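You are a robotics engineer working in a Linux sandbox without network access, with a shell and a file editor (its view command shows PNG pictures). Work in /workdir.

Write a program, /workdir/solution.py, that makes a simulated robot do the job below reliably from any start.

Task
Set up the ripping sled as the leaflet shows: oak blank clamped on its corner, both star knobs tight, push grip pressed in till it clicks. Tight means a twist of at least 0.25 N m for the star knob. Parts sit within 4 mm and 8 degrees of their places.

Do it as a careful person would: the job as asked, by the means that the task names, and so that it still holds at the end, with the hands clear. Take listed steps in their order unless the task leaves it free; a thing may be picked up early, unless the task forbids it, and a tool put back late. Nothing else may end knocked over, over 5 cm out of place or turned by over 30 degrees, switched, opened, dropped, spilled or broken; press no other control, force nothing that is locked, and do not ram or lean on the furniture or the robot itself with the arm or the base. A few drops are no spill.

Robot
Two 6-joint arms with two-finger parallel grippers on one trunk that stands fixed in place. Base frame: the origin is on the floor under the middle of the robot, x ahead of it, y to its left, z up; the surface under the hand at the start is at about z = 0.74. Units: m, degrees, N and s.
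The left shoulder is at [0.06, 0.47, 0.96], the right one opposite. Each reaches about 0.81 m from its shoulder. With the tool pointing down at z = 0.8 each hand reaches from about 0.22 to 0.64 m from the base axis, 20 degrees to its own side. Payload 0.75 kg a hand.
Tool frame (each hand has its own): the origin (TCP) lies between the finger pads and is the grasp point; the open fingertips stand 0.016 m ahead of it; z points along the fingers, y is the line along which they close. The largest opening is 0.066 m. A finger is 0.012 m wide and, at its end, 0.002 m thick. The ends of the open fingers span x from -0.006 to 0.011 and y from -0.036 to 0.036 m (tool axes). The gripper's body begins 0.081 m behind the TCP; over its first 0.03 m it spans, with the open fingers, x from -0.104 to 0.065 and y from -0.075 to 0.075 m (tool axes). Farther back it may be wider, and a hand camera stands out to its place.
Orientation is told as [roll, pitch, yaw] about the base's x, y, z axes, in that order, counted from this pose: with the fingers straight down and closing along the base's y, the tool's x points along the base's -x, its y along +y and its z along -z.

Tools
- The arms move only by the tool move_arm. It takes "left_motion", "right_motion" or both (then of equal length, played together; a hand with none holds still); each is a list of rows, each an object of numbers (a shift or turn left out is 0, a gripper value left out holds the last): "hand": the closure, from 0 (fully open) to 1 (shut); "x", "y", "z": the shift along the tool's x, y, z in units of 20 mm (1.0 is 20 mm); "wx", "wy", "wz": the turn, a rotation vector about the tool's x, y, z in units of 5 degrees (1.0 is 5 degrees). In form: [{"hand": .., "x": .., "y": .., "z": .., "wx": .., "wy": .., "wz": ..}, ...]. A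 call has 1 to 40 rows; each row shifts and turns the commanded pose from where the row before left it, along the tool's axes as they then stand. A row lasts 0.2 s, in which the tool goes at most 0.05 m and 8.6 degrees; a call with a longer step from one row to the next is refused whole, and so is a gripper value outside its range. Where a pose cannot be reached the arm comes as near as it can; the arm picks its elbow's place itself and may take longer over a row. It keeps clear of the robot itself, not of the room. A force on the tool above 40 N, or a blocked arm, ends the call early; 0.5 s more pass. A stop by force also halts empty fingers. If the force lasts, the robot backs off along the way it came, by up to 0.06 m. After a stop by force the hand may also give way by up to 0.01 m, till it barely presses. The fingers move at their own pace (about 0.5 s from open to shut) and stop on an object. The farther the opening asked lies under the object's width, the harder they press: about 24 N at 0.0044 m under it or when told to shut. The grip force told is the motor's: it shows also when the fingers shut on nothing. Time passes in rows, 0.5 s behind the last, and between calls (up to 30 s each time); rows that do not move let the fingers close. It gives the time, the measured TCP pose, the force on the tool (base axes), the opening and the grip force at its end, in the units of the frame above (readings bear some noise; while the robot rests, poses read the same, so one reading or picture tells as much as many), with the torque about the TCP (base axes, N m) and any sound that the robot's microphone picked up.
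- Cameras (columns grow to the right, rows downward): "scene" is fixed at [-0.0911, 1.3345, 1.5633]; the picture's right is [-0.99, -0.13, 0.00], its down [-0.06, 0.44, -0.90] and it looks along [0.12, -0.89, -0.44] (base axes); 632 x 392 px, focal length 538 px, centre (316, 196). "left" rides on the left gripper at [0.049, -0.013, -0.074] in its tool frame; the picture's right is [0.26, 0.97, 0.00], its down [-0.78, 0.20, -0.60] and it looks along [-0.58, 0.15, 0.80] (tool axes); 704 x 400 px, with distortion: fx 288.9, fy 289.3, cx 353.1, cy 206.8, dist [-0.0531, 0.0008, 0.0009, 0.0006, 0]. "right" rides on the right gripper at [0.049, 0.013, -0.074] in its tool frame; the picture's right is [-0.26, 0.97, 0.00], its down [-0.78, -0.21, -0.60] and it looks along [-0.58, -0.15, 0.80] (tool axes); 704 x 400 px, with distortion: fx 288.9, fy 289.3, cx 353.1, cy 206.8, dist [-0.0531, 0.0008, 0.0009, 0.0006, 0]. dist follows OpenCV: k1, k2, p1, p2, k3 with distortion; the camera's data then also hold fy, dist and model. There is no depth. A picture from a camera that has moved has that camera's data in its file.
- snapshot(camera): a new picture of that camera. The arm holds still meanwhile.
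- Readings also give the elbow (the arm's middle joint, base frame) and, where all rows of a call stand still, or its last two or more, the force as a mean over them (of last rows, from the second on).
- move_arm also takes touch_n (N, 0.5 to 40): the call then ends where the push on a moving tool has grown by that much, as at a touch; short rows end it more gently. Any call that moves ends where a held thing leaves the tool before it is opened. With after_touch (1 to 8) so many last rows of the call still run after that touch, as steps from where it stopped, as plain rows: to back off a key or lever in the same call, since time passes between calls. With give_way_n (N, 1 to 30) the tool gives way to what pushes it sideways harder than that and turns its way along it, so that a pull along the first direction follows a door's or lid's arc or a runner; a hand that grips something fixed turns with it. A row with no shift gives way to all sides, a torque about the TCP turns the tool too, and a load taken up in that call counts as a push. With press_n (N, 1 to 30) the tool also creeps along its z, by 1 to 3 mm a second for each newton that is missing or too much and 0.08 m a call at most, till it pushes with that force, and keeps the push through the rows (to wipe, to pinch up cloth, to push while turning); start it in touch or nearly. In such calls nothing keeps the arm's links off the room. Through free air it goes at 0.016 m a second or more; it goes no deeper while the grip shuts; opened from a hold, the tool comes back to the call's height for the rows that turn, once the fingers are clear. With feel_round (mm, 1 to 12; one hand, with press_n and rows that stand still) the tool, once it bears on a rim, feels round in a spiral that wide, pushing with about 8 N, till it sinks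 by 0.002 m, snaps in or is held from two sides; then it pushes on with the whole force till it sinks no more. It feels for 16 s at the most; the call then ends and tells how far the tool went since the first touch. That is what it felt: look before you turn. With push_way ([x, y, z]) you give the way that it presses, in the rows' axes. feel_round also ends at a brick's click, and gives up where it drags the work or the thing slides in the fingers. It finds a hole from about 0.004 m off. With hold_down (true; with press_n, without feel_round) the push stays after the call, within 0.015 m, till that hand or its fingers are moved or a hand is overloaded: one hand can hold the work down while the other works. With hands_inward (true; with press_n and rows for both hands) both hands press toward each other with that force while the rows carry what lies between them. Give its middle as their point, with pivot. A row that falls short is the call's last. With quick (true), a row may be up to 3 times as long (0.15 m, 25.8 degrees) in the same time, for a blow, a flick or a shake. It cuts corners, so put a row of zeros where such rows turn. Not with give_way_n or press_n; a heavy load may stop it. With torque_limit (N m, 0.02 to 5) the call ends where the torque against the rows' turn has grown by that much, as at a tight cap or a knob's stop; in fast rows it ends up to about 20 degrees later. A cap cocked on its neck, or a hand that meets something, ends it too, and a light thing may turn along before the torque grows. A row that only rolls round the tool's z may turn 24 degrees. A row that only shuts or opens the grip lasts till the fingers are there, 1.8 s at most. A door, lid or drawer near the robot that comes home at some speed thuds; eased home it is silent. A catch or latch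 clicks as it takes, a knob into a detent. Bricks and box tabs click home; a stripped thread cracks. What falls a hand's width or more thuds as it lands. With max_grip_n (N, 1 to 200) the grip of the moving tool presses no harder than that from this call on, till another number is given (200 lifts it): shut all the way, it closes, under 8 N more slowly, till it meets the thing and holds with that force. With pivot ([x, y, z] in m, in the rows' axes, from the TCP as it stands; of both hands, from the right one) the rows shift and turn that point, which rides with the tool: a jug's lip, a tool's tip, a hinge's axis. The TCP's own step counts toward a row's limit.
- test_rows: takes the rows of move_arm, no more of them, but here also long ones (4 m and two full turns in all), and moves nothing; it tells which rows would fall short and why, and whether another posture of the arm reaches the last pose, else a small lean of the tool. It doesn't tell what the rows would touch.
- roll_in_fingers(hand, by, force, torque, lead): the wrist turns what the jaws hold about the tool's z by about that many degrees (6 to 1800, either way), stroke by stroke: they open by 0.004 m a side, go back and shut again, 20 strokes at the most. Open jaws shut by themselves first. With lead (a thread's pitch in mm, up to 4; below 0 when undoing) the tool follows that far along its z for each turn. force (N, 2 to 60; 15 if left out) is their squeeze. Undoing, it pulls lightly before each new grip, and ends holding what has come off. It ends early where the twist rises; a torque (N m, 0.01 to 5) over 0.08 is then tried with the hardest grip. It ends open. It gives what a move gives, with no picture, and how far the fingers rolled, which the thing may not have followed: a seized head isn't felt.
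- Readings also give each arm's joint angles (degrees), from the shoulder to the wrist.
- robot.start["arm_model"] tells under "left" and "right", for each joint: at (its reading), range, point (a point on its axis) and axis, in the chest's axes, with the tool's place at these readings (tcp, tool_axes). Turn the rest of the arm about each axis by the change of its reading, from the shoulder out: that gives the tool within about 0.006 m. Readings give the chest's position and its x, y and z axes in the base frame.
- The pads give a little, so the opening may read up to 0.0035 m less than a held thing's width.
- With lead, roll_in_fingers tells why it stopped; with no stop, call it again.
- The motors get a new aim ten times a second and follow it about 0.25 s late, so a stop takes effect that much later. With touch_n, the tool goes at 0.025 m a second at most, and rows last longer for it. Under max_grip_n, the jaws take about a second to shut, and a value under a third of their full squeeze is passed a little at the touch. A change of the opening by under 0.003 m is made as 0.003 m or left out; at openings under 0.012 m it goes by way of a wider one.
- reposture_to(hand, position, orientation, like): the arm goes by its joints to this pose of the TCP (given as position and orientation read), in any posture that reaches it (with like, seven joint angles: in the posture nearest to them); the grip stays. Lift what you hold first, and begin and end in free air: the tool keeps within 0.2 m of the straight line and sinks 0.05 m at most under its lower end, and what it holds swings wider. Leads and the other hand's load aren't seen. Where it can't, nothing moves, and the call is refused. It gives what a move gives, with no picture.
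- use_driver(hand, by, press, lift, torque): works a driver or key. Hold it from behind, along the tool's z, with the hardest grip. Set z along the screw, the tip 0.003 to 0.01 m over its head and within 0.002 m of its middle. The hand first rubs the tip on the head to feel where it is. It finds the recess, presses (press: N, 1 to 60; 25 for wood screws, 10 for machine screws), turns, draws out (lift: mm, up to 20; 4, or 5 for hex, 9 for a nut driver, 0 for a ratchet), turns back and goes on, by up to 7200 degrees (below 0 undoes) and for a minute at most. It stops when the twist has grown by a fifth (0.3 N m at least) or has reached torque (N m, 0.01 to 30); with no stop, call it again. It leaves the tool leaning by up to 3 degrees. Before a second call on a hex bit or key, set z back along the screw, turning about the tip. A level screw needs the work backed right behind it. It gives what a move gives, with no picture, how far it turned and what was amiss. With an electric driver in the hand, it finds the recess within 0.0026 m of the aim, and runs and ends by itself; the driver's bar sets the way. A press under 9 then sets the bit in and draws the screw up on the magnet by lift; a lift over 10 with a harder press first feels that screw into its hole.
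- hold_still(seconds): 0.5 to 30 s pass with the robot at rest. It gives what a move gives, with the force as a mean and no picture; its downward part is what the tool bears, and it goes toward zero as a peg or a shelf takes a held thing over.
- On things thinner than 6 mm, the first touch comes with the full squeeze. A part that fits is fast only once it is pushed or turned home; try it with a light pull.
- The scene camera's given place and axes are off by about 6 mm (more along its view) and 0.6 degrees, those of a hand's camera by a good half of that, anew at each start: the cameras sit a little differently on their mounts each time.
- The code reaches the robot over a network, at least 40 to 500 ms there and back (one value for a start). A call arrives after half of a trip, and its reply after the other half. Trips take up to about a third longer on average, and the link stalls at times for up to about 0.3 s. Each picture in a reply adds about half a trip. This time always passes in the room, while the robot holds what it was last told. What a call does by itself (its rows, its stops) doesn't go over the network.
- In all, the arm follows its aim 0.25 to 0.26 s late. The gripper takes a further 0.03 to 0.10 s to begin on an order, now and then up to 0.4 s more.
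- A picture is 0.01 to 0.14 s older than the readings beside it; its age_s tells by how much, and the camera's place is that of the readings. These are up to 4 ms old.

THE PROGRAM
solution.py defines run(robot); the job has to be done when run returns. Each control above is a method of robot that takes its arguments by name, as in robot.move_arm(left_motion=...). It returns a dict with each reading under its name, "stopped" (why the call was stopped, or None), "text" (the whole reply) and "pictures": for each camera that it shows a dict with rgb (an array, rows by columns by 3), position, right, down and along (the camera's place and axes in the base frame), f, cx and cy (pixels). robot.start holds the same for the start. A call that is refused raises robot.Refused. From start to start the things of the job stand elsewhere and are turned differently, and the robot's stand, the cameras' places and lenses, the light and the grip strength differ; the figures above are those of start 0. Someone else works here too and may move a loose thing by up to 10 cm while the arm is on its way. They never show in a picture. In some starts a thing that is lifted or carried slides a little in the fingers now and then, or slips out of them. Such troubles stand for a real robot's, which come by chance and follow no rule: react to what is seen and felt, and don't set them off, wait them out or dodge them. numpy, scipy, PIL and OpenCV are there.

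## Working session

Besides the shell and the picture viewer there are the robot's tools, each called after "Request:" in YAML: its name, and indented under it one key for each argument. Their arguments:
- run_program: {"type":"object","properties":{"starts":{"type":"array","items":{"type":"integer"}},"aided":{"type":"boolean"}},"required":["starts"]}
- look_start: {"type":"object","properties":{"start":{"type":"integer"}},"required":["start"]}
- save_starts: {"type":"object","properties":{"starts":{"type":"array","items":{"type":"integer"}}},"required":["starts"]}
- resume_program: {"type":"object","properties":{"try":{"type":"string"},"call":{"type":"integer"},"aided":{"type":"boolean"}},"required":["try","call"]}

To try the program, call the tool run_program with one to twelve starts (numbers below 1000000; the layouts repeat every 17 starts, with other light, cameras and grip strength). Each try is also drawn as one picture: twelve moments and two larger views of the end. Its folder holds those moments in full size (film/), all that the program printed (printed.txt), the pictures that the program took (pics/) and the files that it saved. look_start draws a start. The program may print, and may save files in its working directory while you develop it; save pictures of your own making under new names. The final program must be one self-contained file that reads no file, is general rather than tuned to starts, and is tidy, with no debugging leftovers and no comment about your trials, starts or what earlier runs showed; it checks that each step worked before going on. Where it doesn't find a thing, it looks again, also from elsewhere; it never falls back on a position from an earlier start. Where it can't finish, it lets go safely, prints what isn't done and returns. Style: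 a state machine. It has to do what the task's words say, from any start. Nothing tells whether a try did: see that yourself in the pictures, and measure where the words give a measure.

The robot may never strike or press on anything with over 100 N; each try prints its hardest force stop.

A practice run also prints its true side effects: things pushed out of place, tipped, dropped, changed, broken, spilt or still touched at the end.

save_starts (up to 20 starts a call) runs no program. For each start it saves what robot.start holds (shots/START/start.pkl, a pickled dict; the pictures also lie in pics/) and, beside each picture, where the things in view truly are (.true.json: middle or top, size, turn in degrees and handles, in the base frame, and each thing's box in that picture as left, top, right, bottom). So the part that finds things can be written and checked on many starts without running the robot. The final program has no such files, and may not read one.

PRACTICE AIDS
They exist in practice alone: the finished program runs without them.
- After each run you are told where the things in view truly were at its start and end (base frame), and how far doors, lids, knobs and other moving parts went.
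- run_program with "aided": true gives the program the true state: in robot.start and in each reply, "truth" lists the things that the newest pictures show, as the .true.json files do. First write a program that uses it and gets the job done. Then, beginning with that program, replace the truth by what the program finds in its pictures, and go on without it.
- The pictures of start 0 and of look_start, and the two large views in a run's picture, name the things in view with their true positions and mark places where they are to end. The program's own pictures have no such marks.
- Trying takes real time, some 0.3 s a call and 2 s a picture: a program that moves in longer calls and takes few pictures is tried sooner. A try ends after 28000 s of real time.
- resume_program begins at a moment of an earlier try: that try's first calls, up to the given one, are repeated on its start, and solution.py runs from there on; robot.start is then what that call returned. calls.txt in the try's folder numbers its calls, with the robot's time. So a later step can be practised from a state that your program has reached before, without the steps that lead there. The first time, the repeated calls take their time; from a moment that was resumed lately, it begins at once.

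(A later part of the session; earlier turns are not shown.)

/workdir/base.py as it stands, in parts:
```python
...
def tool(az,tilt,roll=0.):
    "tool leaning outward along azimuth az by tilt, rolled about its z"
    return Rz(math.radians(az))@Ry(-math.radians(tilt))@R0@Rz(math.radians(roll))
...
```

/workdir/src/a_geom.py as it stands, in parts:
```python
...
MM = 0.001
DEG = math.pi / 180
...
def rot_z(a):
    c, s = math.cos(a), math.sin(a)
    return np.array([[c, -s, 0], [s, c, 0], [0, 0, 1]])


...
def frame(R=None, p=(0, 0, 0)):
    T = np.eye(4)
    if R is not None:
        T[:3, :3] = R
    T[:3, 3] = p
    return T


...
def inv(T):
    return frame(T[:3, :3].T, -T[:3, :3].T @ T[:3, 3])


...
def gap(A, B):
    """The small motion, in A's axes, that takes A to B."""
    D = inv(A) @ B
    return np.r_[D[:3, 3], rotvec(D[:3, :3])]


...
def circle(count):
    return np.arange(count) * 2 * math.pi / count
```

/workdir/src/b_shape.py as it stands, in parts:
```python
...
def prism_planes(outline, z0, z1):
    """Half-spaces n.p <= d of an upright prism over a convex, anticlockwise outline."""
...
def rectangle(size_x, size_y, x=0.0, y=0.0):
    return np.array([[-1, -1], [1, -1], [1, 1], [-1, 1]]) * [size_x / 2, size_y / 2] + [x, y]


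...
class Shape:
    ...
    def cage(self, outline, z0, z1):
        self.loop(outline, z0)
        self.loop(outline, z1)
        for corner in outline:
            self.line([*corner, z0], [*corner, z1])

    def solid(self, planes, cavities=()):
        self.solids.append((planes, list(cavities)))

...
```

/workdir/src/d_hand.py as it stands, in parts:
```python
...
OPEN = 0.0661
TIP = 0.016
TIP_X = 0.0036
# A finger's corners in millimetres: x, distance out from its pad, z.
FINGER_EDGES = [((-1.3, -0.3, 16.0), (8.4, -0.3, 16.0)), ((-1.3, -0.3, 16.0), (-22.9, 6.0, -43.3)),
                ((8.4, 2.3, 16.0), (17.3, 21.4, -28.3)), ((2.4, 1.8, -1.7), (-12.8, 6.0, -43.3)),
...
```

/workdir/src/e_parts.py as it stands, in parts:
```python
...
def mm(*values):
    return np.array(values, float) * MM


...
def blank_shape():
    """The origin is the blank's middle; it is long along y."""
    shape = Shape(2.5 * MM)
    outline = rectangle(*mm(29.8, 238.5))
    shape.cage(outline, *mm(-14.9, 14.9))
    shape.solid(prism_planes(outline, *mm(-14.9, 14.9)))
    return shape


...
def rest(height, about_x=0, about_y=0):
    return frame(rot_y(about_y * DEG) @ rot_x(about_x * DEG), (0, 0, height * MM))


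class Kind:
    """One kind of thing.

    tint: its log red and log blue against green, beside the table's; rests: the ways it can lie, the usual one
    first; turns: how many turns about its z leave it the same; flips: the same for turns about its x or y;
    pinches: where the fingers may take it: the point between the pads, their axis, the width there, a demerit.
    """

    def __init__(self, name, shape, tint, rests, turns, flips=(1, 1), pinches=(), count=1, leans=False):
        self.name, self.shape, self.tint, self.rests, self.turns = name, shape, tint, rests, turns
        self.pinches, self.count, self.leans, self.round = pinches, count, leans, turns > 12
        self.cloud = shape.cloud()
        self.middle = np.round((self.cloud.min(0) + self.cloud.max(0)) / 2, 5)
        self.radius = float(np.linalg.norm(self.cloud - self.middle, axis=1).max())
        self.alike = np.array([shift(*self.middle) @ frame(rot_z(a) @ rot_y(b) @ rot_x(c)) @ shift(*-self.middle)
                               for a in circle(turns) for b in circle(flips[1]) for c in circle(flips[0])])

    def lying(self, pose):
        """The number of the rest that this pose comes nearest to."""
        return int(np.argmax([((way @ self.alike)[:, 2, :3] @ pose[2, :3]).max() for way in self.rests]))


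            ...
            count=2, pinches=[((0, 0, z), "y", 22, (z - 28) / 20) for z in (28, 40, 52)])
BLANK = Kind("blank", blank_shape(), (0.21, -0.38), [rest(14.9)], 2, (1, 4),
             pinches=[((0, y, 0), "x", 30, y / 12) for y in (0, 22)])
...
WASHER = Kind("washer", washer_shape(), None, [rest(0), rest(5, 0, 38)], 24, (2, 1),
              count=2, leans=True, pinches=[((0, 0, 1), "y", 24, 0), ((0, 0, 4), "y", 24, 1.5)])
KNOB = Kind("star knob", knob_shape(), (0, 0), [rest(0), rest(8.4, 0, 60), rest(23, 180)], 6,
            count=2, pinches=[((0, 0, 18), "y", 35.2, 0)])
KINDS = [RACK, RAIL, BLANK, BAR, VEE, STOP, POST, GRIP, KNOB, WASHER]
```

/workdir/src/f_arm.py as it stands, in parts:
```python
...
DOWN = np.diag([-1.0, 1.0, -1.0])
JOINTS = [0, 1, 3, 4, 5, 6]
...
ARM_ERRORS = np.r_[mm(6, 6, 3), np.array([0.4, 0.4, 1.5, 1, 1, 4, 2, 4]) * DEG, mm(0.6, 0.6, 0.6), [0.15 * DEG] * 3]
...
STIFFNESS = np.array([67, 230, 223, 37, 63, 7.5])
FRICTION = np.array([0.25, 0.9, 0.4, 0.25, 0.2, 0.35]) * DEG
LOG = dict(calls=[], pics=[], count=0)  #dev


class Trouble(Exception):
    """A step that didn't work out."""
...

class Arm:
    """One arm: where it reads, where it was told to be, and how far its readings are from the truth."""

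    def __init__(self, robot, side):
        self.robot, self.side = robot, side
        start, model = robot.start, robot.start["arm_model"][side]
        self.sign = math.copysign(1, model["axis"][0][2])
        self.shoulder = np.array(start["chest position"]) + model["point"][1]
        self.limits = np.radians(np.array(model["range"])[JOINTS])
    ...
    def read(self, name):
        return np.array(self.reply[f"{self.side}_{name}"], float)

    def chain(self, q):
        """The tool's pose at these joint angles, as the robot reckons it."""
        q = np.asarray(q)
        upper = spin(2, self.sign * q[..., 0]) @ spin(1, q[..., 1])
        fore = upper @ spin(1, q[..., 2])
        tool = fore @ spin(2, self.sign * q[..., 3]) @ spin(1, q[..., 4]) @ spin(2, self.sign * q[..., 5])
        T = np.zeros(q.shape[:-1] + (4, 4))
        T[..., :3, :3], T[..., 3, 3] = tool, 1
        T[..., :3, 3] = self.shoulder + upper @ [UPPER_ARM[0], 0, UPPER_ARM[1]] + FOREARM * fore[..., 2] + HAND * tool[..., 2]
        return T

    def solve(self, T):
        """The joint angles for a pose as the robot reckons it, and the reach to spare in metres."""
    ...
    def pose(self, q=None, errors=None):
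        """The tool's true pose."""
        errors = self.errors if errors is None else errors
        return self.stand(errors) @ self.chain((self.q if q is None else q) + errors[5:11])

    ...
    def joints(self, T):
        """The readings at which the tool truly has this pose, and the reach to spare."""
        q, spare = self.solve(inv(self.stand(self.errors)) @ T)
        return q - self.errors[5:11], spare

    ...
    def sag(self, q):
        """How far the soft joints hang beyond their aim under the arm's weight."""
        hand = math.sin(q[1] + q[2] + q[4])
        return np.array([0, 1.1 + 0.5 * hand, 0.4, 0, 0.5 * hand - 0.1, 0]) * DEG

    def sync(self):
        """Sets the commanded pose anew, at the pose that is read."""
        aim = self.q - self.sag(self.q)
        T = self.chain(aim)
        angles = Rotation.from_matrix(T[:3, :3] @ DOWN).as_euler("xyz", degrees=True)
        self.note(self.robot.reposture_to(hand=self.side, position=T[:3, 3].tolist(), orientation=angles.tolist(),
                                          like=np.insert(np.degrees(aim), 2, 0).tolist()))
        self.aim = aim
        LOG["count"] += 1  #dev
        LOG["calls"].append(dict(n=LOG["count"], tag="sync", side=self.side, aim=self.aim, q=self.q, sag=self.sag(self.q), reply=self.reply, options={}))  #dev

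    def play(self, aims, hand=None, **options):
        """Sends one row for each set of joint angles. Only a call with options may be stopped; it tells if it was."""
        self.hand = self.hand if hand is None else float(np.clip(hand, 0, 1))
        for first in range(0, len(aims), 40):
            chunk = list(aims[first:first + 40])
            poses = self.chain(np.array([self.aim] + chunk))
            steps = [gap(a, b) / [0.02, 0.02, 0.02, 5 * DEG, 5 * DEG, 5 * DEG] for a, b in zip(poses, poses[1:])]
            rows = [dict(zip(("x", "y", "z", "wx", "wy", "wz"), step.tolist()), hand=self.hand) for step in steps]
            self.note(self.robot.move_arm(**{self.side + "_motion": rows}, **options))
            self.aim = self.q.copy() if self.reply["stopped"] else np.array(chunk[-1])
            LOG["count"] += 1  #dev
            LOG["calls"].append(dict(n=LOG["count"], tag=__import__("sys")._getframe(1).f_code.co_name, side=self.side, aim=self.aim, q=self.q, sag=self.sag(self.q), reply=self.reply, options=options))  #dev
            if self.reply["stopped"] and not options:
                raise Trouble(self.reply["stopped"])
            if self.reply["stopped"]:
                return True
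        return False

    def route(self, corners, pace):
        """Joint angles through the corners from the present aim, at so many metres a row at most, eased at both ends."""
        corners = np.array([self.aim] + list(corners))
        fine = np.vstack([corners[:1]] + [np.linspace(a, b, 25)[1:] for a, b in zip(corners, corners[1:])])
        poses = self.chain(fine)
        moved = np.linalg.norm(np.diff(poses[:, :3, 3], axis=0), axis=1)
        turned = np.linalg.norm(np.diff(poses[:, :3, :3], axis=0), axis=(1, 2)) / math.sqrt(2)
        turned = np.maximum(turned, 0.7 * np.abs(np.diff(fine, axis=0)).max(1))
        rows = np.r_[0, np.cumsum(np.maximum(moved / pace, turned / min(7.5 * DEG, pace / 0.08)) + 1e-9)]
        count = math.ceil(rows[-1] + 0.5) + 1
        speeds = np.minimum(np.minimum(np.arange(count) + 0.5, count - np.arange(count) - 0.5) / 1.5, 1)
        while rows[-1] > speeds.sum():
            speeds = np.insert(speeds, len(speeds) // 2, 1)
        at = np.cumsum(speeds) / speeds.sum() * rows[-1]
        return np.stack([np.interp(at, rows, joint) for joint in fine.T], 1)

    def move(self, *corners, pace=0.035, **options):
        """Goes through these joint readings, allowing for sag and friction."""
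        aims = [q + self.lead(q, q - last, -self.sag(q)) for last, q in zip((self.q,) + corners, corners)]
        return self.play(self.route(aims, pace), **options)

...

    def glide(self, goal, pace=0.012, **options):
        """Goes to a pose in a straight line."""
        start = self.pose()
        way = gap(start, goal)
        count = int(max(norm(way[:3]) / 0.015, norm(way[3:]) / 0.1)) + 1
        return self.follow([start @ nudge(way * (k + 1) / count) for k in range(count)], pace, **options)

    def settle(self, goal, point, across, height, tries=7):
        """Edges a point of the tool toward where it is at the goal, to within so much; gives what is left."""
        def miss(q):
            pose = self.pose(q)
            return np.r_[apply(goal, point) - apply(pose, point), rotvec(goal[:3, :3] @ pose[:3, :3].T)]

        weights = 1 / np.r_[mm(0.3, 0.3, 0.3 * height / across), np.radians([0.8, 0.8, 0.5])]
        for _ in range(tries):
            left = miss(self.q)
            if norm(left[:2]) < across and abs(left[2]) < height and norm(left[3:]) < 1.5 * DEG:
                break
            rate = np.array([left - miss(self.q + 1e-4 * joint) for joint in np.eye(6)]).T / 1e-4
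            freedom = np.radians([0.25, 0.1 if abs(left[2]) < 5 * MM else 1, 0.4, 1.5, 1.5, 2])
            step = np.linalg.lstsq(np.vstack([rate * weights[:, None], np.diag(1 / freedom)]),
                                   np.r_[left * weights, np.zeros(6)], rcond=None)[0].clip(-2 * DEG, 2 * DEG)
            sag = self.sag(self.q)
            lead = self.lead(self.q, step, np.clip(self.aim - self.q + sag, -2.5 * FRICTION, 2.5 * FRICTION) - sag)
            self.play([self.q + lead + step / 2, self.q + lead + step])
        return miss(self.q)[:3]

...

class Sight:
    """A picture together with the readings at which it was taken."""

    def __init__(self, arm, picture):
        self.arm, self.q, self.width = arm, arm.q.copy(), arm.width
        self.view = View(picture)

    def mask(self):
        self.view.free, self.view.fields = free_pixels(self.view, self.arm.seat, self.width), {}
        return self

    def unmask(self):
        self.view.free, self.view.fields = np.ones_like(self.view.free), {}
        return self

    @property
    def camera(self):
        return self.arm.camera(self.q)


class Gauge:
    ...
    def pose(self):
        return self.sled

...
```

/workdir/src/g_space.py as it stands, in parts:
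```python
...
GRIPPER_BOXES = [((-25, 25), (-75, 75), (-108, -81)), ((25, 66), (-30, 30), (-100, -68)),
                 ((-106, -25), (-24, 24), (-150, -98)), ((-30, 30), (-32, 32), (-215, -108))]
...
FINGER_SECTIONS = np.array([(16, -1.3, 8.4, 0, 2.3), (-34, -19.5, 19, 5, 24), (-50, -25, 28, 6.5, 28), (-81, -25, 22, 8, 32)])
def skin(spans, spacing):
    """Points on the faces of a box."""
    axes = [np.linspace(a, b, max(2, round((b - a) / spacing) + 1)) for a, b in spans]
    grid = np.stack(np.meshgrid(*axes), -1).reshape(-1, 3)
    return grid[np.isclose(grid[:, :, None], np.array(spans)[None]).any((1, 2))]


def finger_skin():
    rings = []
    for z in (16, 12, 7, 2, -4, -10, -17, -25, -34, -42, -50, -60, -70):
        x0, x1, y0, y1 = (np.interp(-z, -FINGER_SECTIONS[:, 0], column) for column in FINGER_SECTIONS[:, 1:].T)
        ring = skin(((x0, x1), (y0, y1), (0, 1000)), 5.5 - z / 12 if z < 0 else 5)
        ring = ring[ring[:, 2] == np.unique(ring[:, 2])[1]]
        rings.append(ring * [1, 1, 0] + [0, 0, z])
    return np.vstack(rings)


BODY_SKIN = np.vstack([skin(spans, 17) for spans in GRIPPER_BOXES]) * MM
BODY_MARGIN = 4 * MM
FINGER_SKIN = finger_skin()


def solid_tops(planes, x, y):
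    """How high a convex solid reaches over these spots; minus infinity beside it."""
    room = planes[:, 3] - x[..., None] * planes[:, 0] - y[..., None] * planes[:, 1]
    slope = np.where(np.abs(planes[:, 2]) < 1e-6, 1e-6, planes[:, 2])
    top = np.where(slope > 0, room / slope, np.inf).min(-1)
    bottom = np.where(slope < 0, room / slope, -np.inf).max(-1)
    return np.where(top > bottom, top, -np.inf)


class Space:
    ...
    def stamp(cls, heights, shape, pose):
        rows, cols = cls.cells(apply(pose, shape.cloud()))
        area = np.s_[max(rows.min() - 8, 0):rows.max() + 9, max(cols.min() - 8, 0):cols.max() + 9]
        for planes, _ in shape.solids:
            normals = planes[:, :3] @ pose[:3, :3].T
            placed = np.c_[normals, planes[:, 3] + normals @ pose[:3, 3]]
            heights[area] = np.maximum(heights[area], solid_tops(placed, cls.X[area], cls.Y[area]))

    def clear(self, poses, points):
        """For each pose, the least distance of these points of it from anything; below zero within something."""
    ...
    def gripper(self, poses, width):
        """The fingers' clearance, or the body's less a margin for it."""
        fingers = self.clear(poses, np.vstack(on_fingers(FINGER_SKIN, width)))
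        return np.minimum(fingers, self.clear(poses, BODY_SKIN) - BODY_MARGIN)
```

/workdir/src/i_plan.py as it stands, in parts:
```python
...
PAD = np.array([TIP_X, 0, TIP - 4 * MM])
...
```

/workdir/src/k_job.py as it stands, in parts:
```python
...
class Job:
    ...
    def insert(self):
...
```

View /workdir/v/a.png

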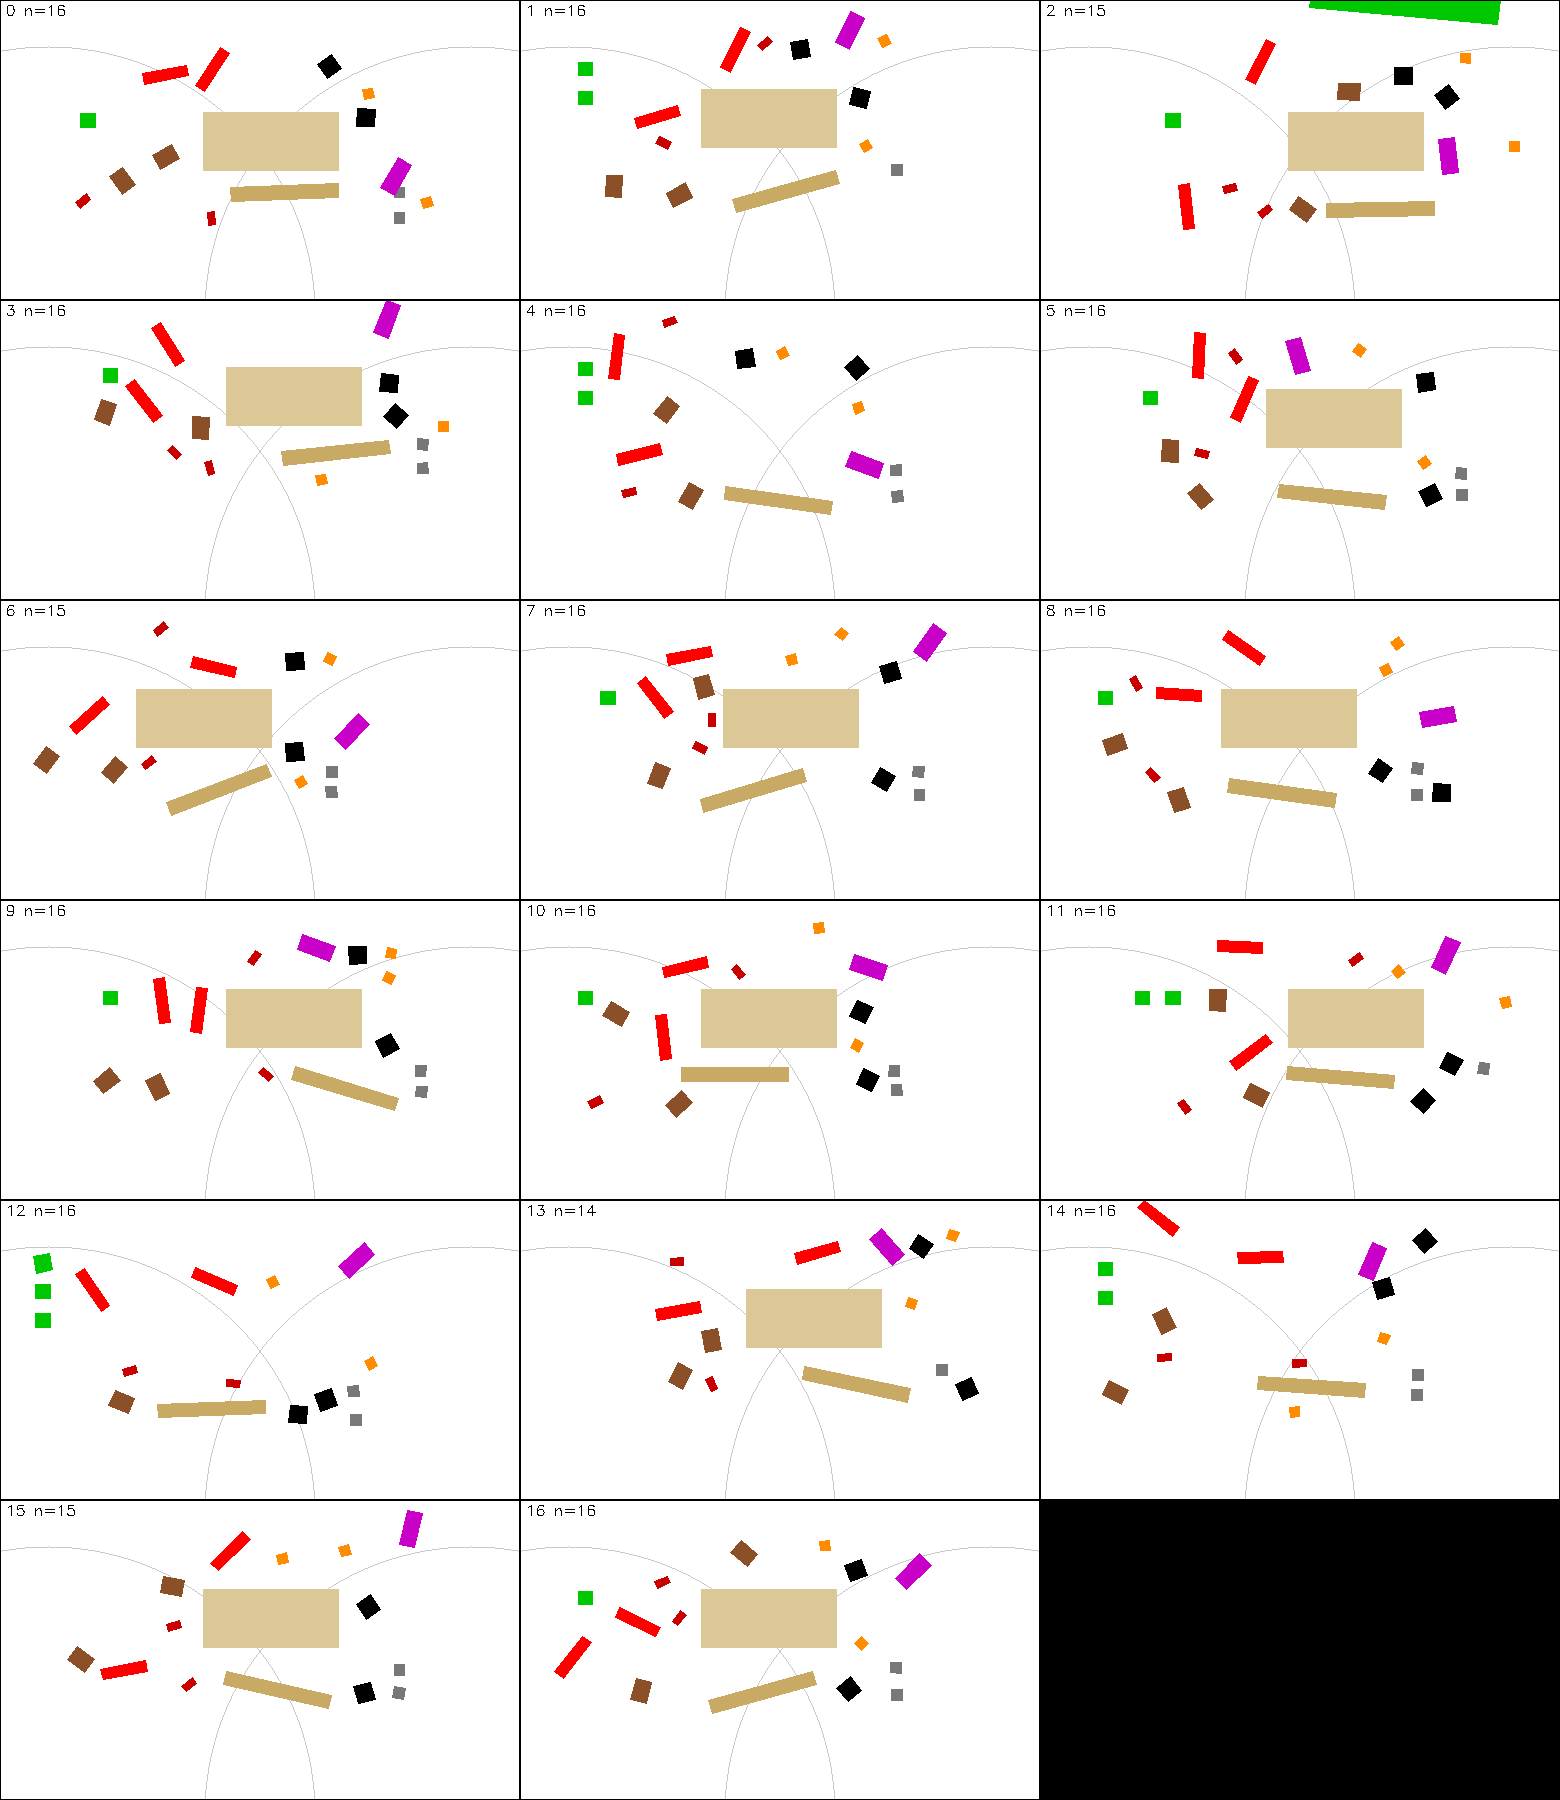

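View /workdir/v/b.png

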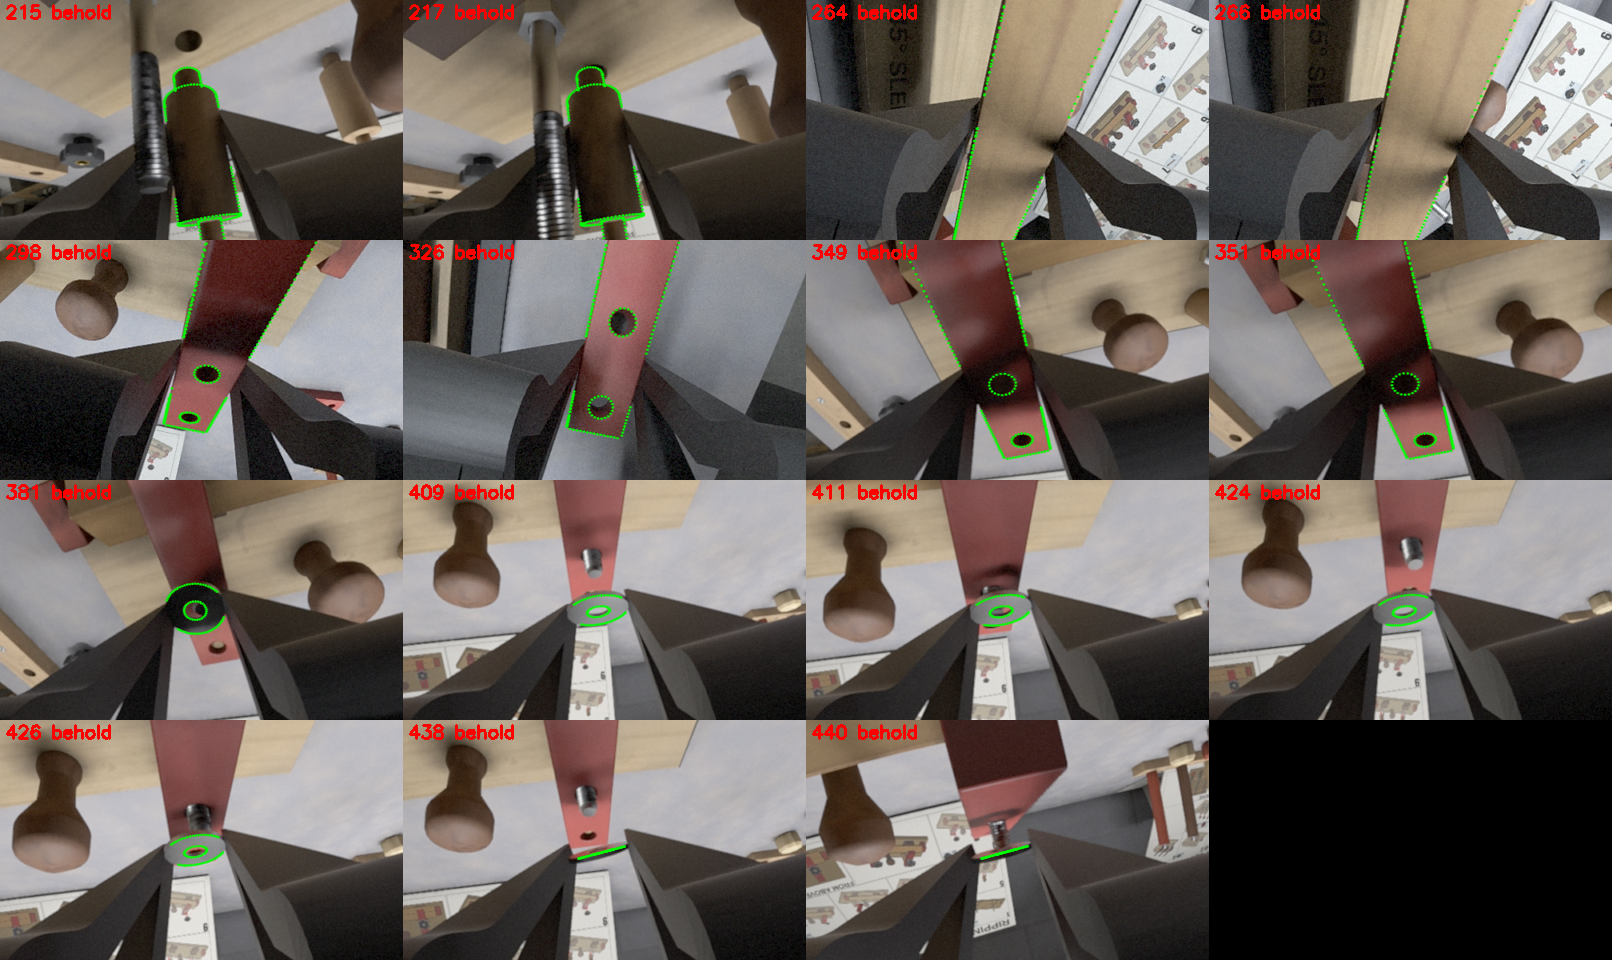

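```bash
cd /workdir && cp -r src old_src5 && python - <<'EOF'
import re
def sub(path, old, new, count=1):
    s=open(path).read(); assert s.count(old)>=1, (path, old); open(path,'w').write(s.replace(old,new,count))
# ---- d_hand
sub('src/d_hand.py','TIP_X = 0.0036\n','TIP_X = 0.0036\nPAD = np.array([TIP_X, 0, TIP - 4 * MM])\n')
# ---- e_parts
sub('src/e_parts.py','''    outline = rectangle(*mm(29.8, 238.5))
    shape.cage(outline, *mm(-14.9, 14.9))
    shape.solid(prism_planes(outline, *mm(-14.9, 14.9)))''','''    outline = rectangle(*mm(29.2, 238.3))
    shape.cage(outline, *mm(-14.6, 14.6))
    shape.solid(prism_planes(outline, *mm(-14.6, 14.6)))''')
sub('src/e_parts.py','[rest(14.9)]','[rest(15)]')
sub('src/e_parts.py','''pinches=[((0, 0, 1), "y", 24, 0), ((0, 0, 4), "y", 24, 1.5)])''','''pinches=[((0, 0, 1), "y", 24, 0), ((0, 0, 3), "y", 24, 1), ((0, 0, 5), "y", 24, 4)])''')
sub('src/e_parts.py','''count=2, pinches=[((0, 0, 18), "y", 35.2, 0)])''','''count=2, rim=True, pinches=[((0, 0, 18), "y", 38.5, 0)])''')
sub('src/e_parts.py','''    pinches: where the fingers may take it: the point between the pads, their axis, the width there, a demerit.
    """

    def __init__(self, name, shape, tint, rests, turns, flips=(1, 1), pinches=(), count=1, leans=False):''','''    pinches: where the fingers may take it: the point between the pads, their axis, the width there, a demerit;
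    leans: it may well lie askew; rim: the fingers can take it all round, though it doesn't look the same.
    """

    def __init__(self, name, shape, tint, rests, turns, flips=(1, 1), pinches=(), count=1, leans=False, rim=False):''')
sub('src/e_parts.py','''for c in circle(flips[0])])
''','''for c in circle(flips[0])])
        self.as_good = np.array([frame(rot_z(a)) for a in circle(24)]) if rim else self.alike
''')
# ---- f_arm
s=open('src/f_arm.py').read()
a=s.index('class Arm:'); b=s.index('    def chain(self, q):')
s=s[:a]+'''class Link:
    """The line to the robot. Each reply tells both arms where they are."""

    def __init__(self, robot):
        self.robot, self.reply, self.heard = robot, robot.start, ""
        self.arms = [Arm(self, side) for side in ("left", "right")]

    def call(self, name, **arguments):
        try:
            self.reply = getattr(self.robot, name)(**arguments)
        except self.robot.Refused as refusal:
            raise Trouble(f"{name} was refused: {refusal}") from refusal
        LOG["count"] += 1  #dev
        self.heard += str(self.reply.get("heard") or "")
        if self.reply.get("heard"): say("   HEARD", self.reply["heard"])  #dev
        for arm in self.arms:
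            arm.note(self.reply)
        return self.reply


class Arm:
    """One arm: where it reads, where it was told to be, and how far its readings are from the truth."""

    def __init__(self, link, side):
        self.link, self.side, self.readings = link, side, {}
        start, model = link.reply, link.reply["arm_model"][side]
        self.sign = math.copysign(1, model["axis"][0][2])
        self.shoulder = np.array(start["chest position"]) + model["point"][1]
        self.limits = np.radians(np.array(model["range"])[JOINTS])
        self.errors = np.zeros(len(ARM_ERRORS))
        self.note(start)
        picture = start["pictures"][side]
        axes = Rotation.from_matrix(np.array([picture["right"], picture["down"], picture["along"]]).T).as_matrix()
        self.seat = inv(self.chain(self.q)) @ frame(axes, picture["position"])
        self.aim, self.hand = self.q.copy(), 0.0

    def note(self, reply):
        self.readings.update({key.split("_", 1)[1]: value for key, value in reply.items() if key.startswith(self.side + "_")})
        turn = Rotation.from_euler("xyz", self.readings["orientation"], degrees=True).as_matrix() @ DOWN
        self.q = self.solve(frame(turn, self.readings["position"]))[0]
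        self.width = float(self.readings["width"])
        if reply.get("stopped"):
            self.aim = self.q.copy()

'''+s[b:]
a=s.index('    def sync(self):'); b=s.index('    def route(self')
s=s[:a]+'''    def sync(self):
        """Sets the commanded pose anew, so that the arm stays where it is and pushes on nothing."""
        aim = self.q - self.sag(self.q)
        T = self.chain(aim)
        angles = Rotation.from_matrix(T[:3, :3] @ DOWN).as_euler("xyz", degrees=True)
        try:
            if not self.link.call("reposture_to", hand=self.side, position=T[:3, 3].tolist(), orientation=angles.tolist(),
                                  like=np.insert(np.degrees(aim), 2, 0).tolist())["stopped"]:
                self.aim = aim
        except Trouble as trouble:  #dev
            say("   SYNC REFUSED", trouble); self.play(self.route([aim], 0.01))  #dev
        except Trouble:
            self.play(self.route([aim], 0.01))
        note_call(self, "sync", {})  #dev

    def play(self, aims, hand=None, **options):
        """Sends one row for each set of joint angles. Only a call with options may be stopped; it tells if it was."""
        self.hand = self.hand if hand is None else float(np.clip(hand, 0, 1))
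        for first in range(0, len(aims), 40):
            chunk = list(aims[first:first + 40])
            poses = self.chain(np.array([self.aim] + chunk))
            steps = [gap(a, b) / [0.02, 0.02, 0.02, 5 * DEG, 5 * DEG, 5 * DEG] for a, b in zip(poses, poses[1:])]
            rows = [dict(zip(("x", "y", "z", "wx", "wy", "wz"), step.tolist()), hand=self.hand) for step in steps]
            stopped = self.link.call("move_arm", **{self.side + "_motion": rows}, **options)["stopped"]
            if not stopped:
                self.aim = np.array(chunk[-1])
            note_call(self, __import__("sys")._getframe(1).f_code.co_name, options)  #dev
            if stopped and not options:
                raise Trouble(stopped)
            if stopped:
                return True
        return False

'''+s[b:]
a=s.index('    def move(self'); b=s.index('    def glide(self')
s=s[:a]+'''    def slack(self):
        """How far each joint's aim is ahead of it, apart from its sag."""
        return self.aim - self.q + self.sag(self.q)

    def take_up(self, slack, step):
        """The slack at which the joints follow this step at once."""
        way = np.sign(step)
        return slack + way * np.maximum(0.8 * FRICTION - way * slack, 0) * np.minimum(np.abs(step) / (0.2 * DEG), 1)

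    def load(self, force, point, q):
        """The lag that lets each joint bear its share of a push straight down at a point of the tool."""
        return self.jacobian(point, q)[:, 2] * -force / STIFFNESS

    def move(self, *corners, pace=0.035):
        """Goes through these joint readings, allowing for sag and friction."""
        aims = [q - self.sag(q) + self.take_up(0, q - last) for last, q in zip((self.q,) + corners, corners)]
        self.play(self.route(aims, pace))

    def follow(self, poses, pace, force=0, **options):
        """Goes through poses that lie close together, each joint taking up its friction as it sets off."""
        q, aims, most = self.q, [], FRICTION + 0.4 * DEG
        slack = np.clip(self.slack() - self.load(force, PAD, q), -most, most)
        for goal in self.joints(np.array(poses))[0]:
            if np.abs(goal - q).max() > 0.6:
                raise Trouble("the wrist would swing round")
            slack = self.take_up(slack, goal - q)
            aims += [end - self.sag(end) + slack + self.load(force, PAD, end) for end in (q, goal)]
            q = goal
        return self.play(self.route(aims, pace), **options)

'''+s[b:]
a=s.index('            sag = self.sag(self.q)\n            lead = self.lead'); b=s.index('class Sight:')
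s=s[:a]+'''            start = self.q - self.sag(self.q) + self.take_up(np.clip(self.slack(), -2.5 * FRICTION, 2.5 * FRICTION), step)
            self.play([start + step / 2, start + step])
        return miss(self.q)[:3]

    def jacobian(self, point, q):
        """For each joint, how a point of the tool shifts as it moves."""
        moved = self.pose(q + 1e-5 * np.eye(7, 6)) @ np.r_[point, 1]
        return (moved[:6, :3] - moved[6, :3]) / 1e-5

    def bear(self, force, point):
        """Leans straight down with a point of the tool."""
        friction = 0.8 * FRICTION * np.tanh(self.jacobian(point, self.q)[:, 2] / -0.05)
        aim = self.q - self.sag(self.q) + self.load(force, point, self.q) + friction
        self.play(self.route([aim], 0.008) + [aim])

    def feel(self, force, radius):
        """Presses straight down and feels round for a hole, within so many millimetres."""
        self.play([self.aim] * 3, press_n=force, push_way=(-self.pose()[2, :3]).tolist(), feel_round=radius)
        say("   felt:", str(self.link.reply["stopped"])[:110])  #dev
        self.sync()

    def grip(self, width):
        self.play([self.aim] * 3, hand=1 - width / OPEN)


'''+s[b:]
s=s.replace("        return np.stack([np.interp(at, rows, joint) for joint in fine.T], 1)","        return list(np.stack([np.interp(at, rows, joint) for joint in fine.T], 1))")
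s=s.replace('''            rate = np.array([left - miss(self.q + 1e-4''','''            rate = np.array([left - miss(self.q + 1e-4''')
s=s.replace('''LOG = dict(calls=[], pics=[], count=0)  #dev
''','''LOG = dict(calls=[], pics=[], count=0, text=[])  #dev
U6 = np.array([MM, MM, MM, DEG, DEG, DEG])  #dev
np.set_printoptions(precision=1, suppress=True, linewidth=200)  #dev
def say(*words):  #dev
    LOG["text"].append(f"[{LOG['count']}] " + " ".join(f"{w:.2f}" if isinstance(w, float) else str(w) for w in words))  #dev
def shown(tag, *items):  #dev
    LOG["pics"][-1]["tag"] = tag; LOG["pics"][-1]["items"] += [(k.name, p) for k, p in items]  #dev
def note_call(arm, tag, options):  #dev
    LOG["calls"].append(dict(n=LOG["count"], tag=tag, side=arm.side, aim=arm.aim, q=arm.q, sag=arm.sag(arm.q), pose=arm.pose(), reply={k: v for k, v in arm.link.reply.items() if k not in ("pictures", "text", "truth")}, options=options))  #dev
''')
open('src/f_arm.py','w').write(s)
# ---- g_space
sub('src/g_space.py',s[:0]+open('src/g_space.py').read()[open('src/g_space.py').read().index('def finger_skin():'):open('src/g_space.py').read().index('def solid_tops')],'''def finger_skin():
    """Points all over a finger, in millimetres; toward its root they keep a margin round it."""
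    rings = []
    for z in np.r_[16, 12, 8:-76:-6]:
        x0, x1, y0, y1 = (np.interp(-z, -FINGER_SECTIONS[:, 0], column) for column in FINGER_SECTIONS[:, 1:].T)
        margin = np.interp(-z, (-12, 30), (0, 2.5))
        ring = skin(((x0 - margin, x1 + margin), (y0, y1 + margin), (z - 100, z + 100)), 5.5)
        rings.append(ring[ring[:, 2] == np.unique(ring[:, 2])[1]] * [1, 1, 0] + [0, 0, z])
    return np.vstack(rings)


BODY_SKIN = np.vstack([skin(spans, 13) for spans in GRIPPER_BOXES]) * MM
BODY_MARGIN = 5 * MM
FINGER_SKIN = finger_skin()


''')
sub('src/g_space.py','''        """The fingers' clearance, or the body's less a margin for it."""''','''        """The fingers' clearance, or what the body's counts for, whose place is less sure."""''')
sub('src/g_space.py','self.clear(poses, BODY_SKIN) - BODY_MARGIN)','0.6 * (self.clear(poses, BODY_SKIN) - BODY_MARGIN))')
sub('src/g_space.py','planes[:, 3] + normals @ pose[:3, 3]]','planes[:, 3] + normals @ pose[:3, 3] + 0.6 * MM * (1 - np.abs(normals[:, 2]))]')
EOF
./py -c "
from g_space import *
print(len(BODY_SKIN),len(FINGER_SKIN))"
```

```text
568 306
```

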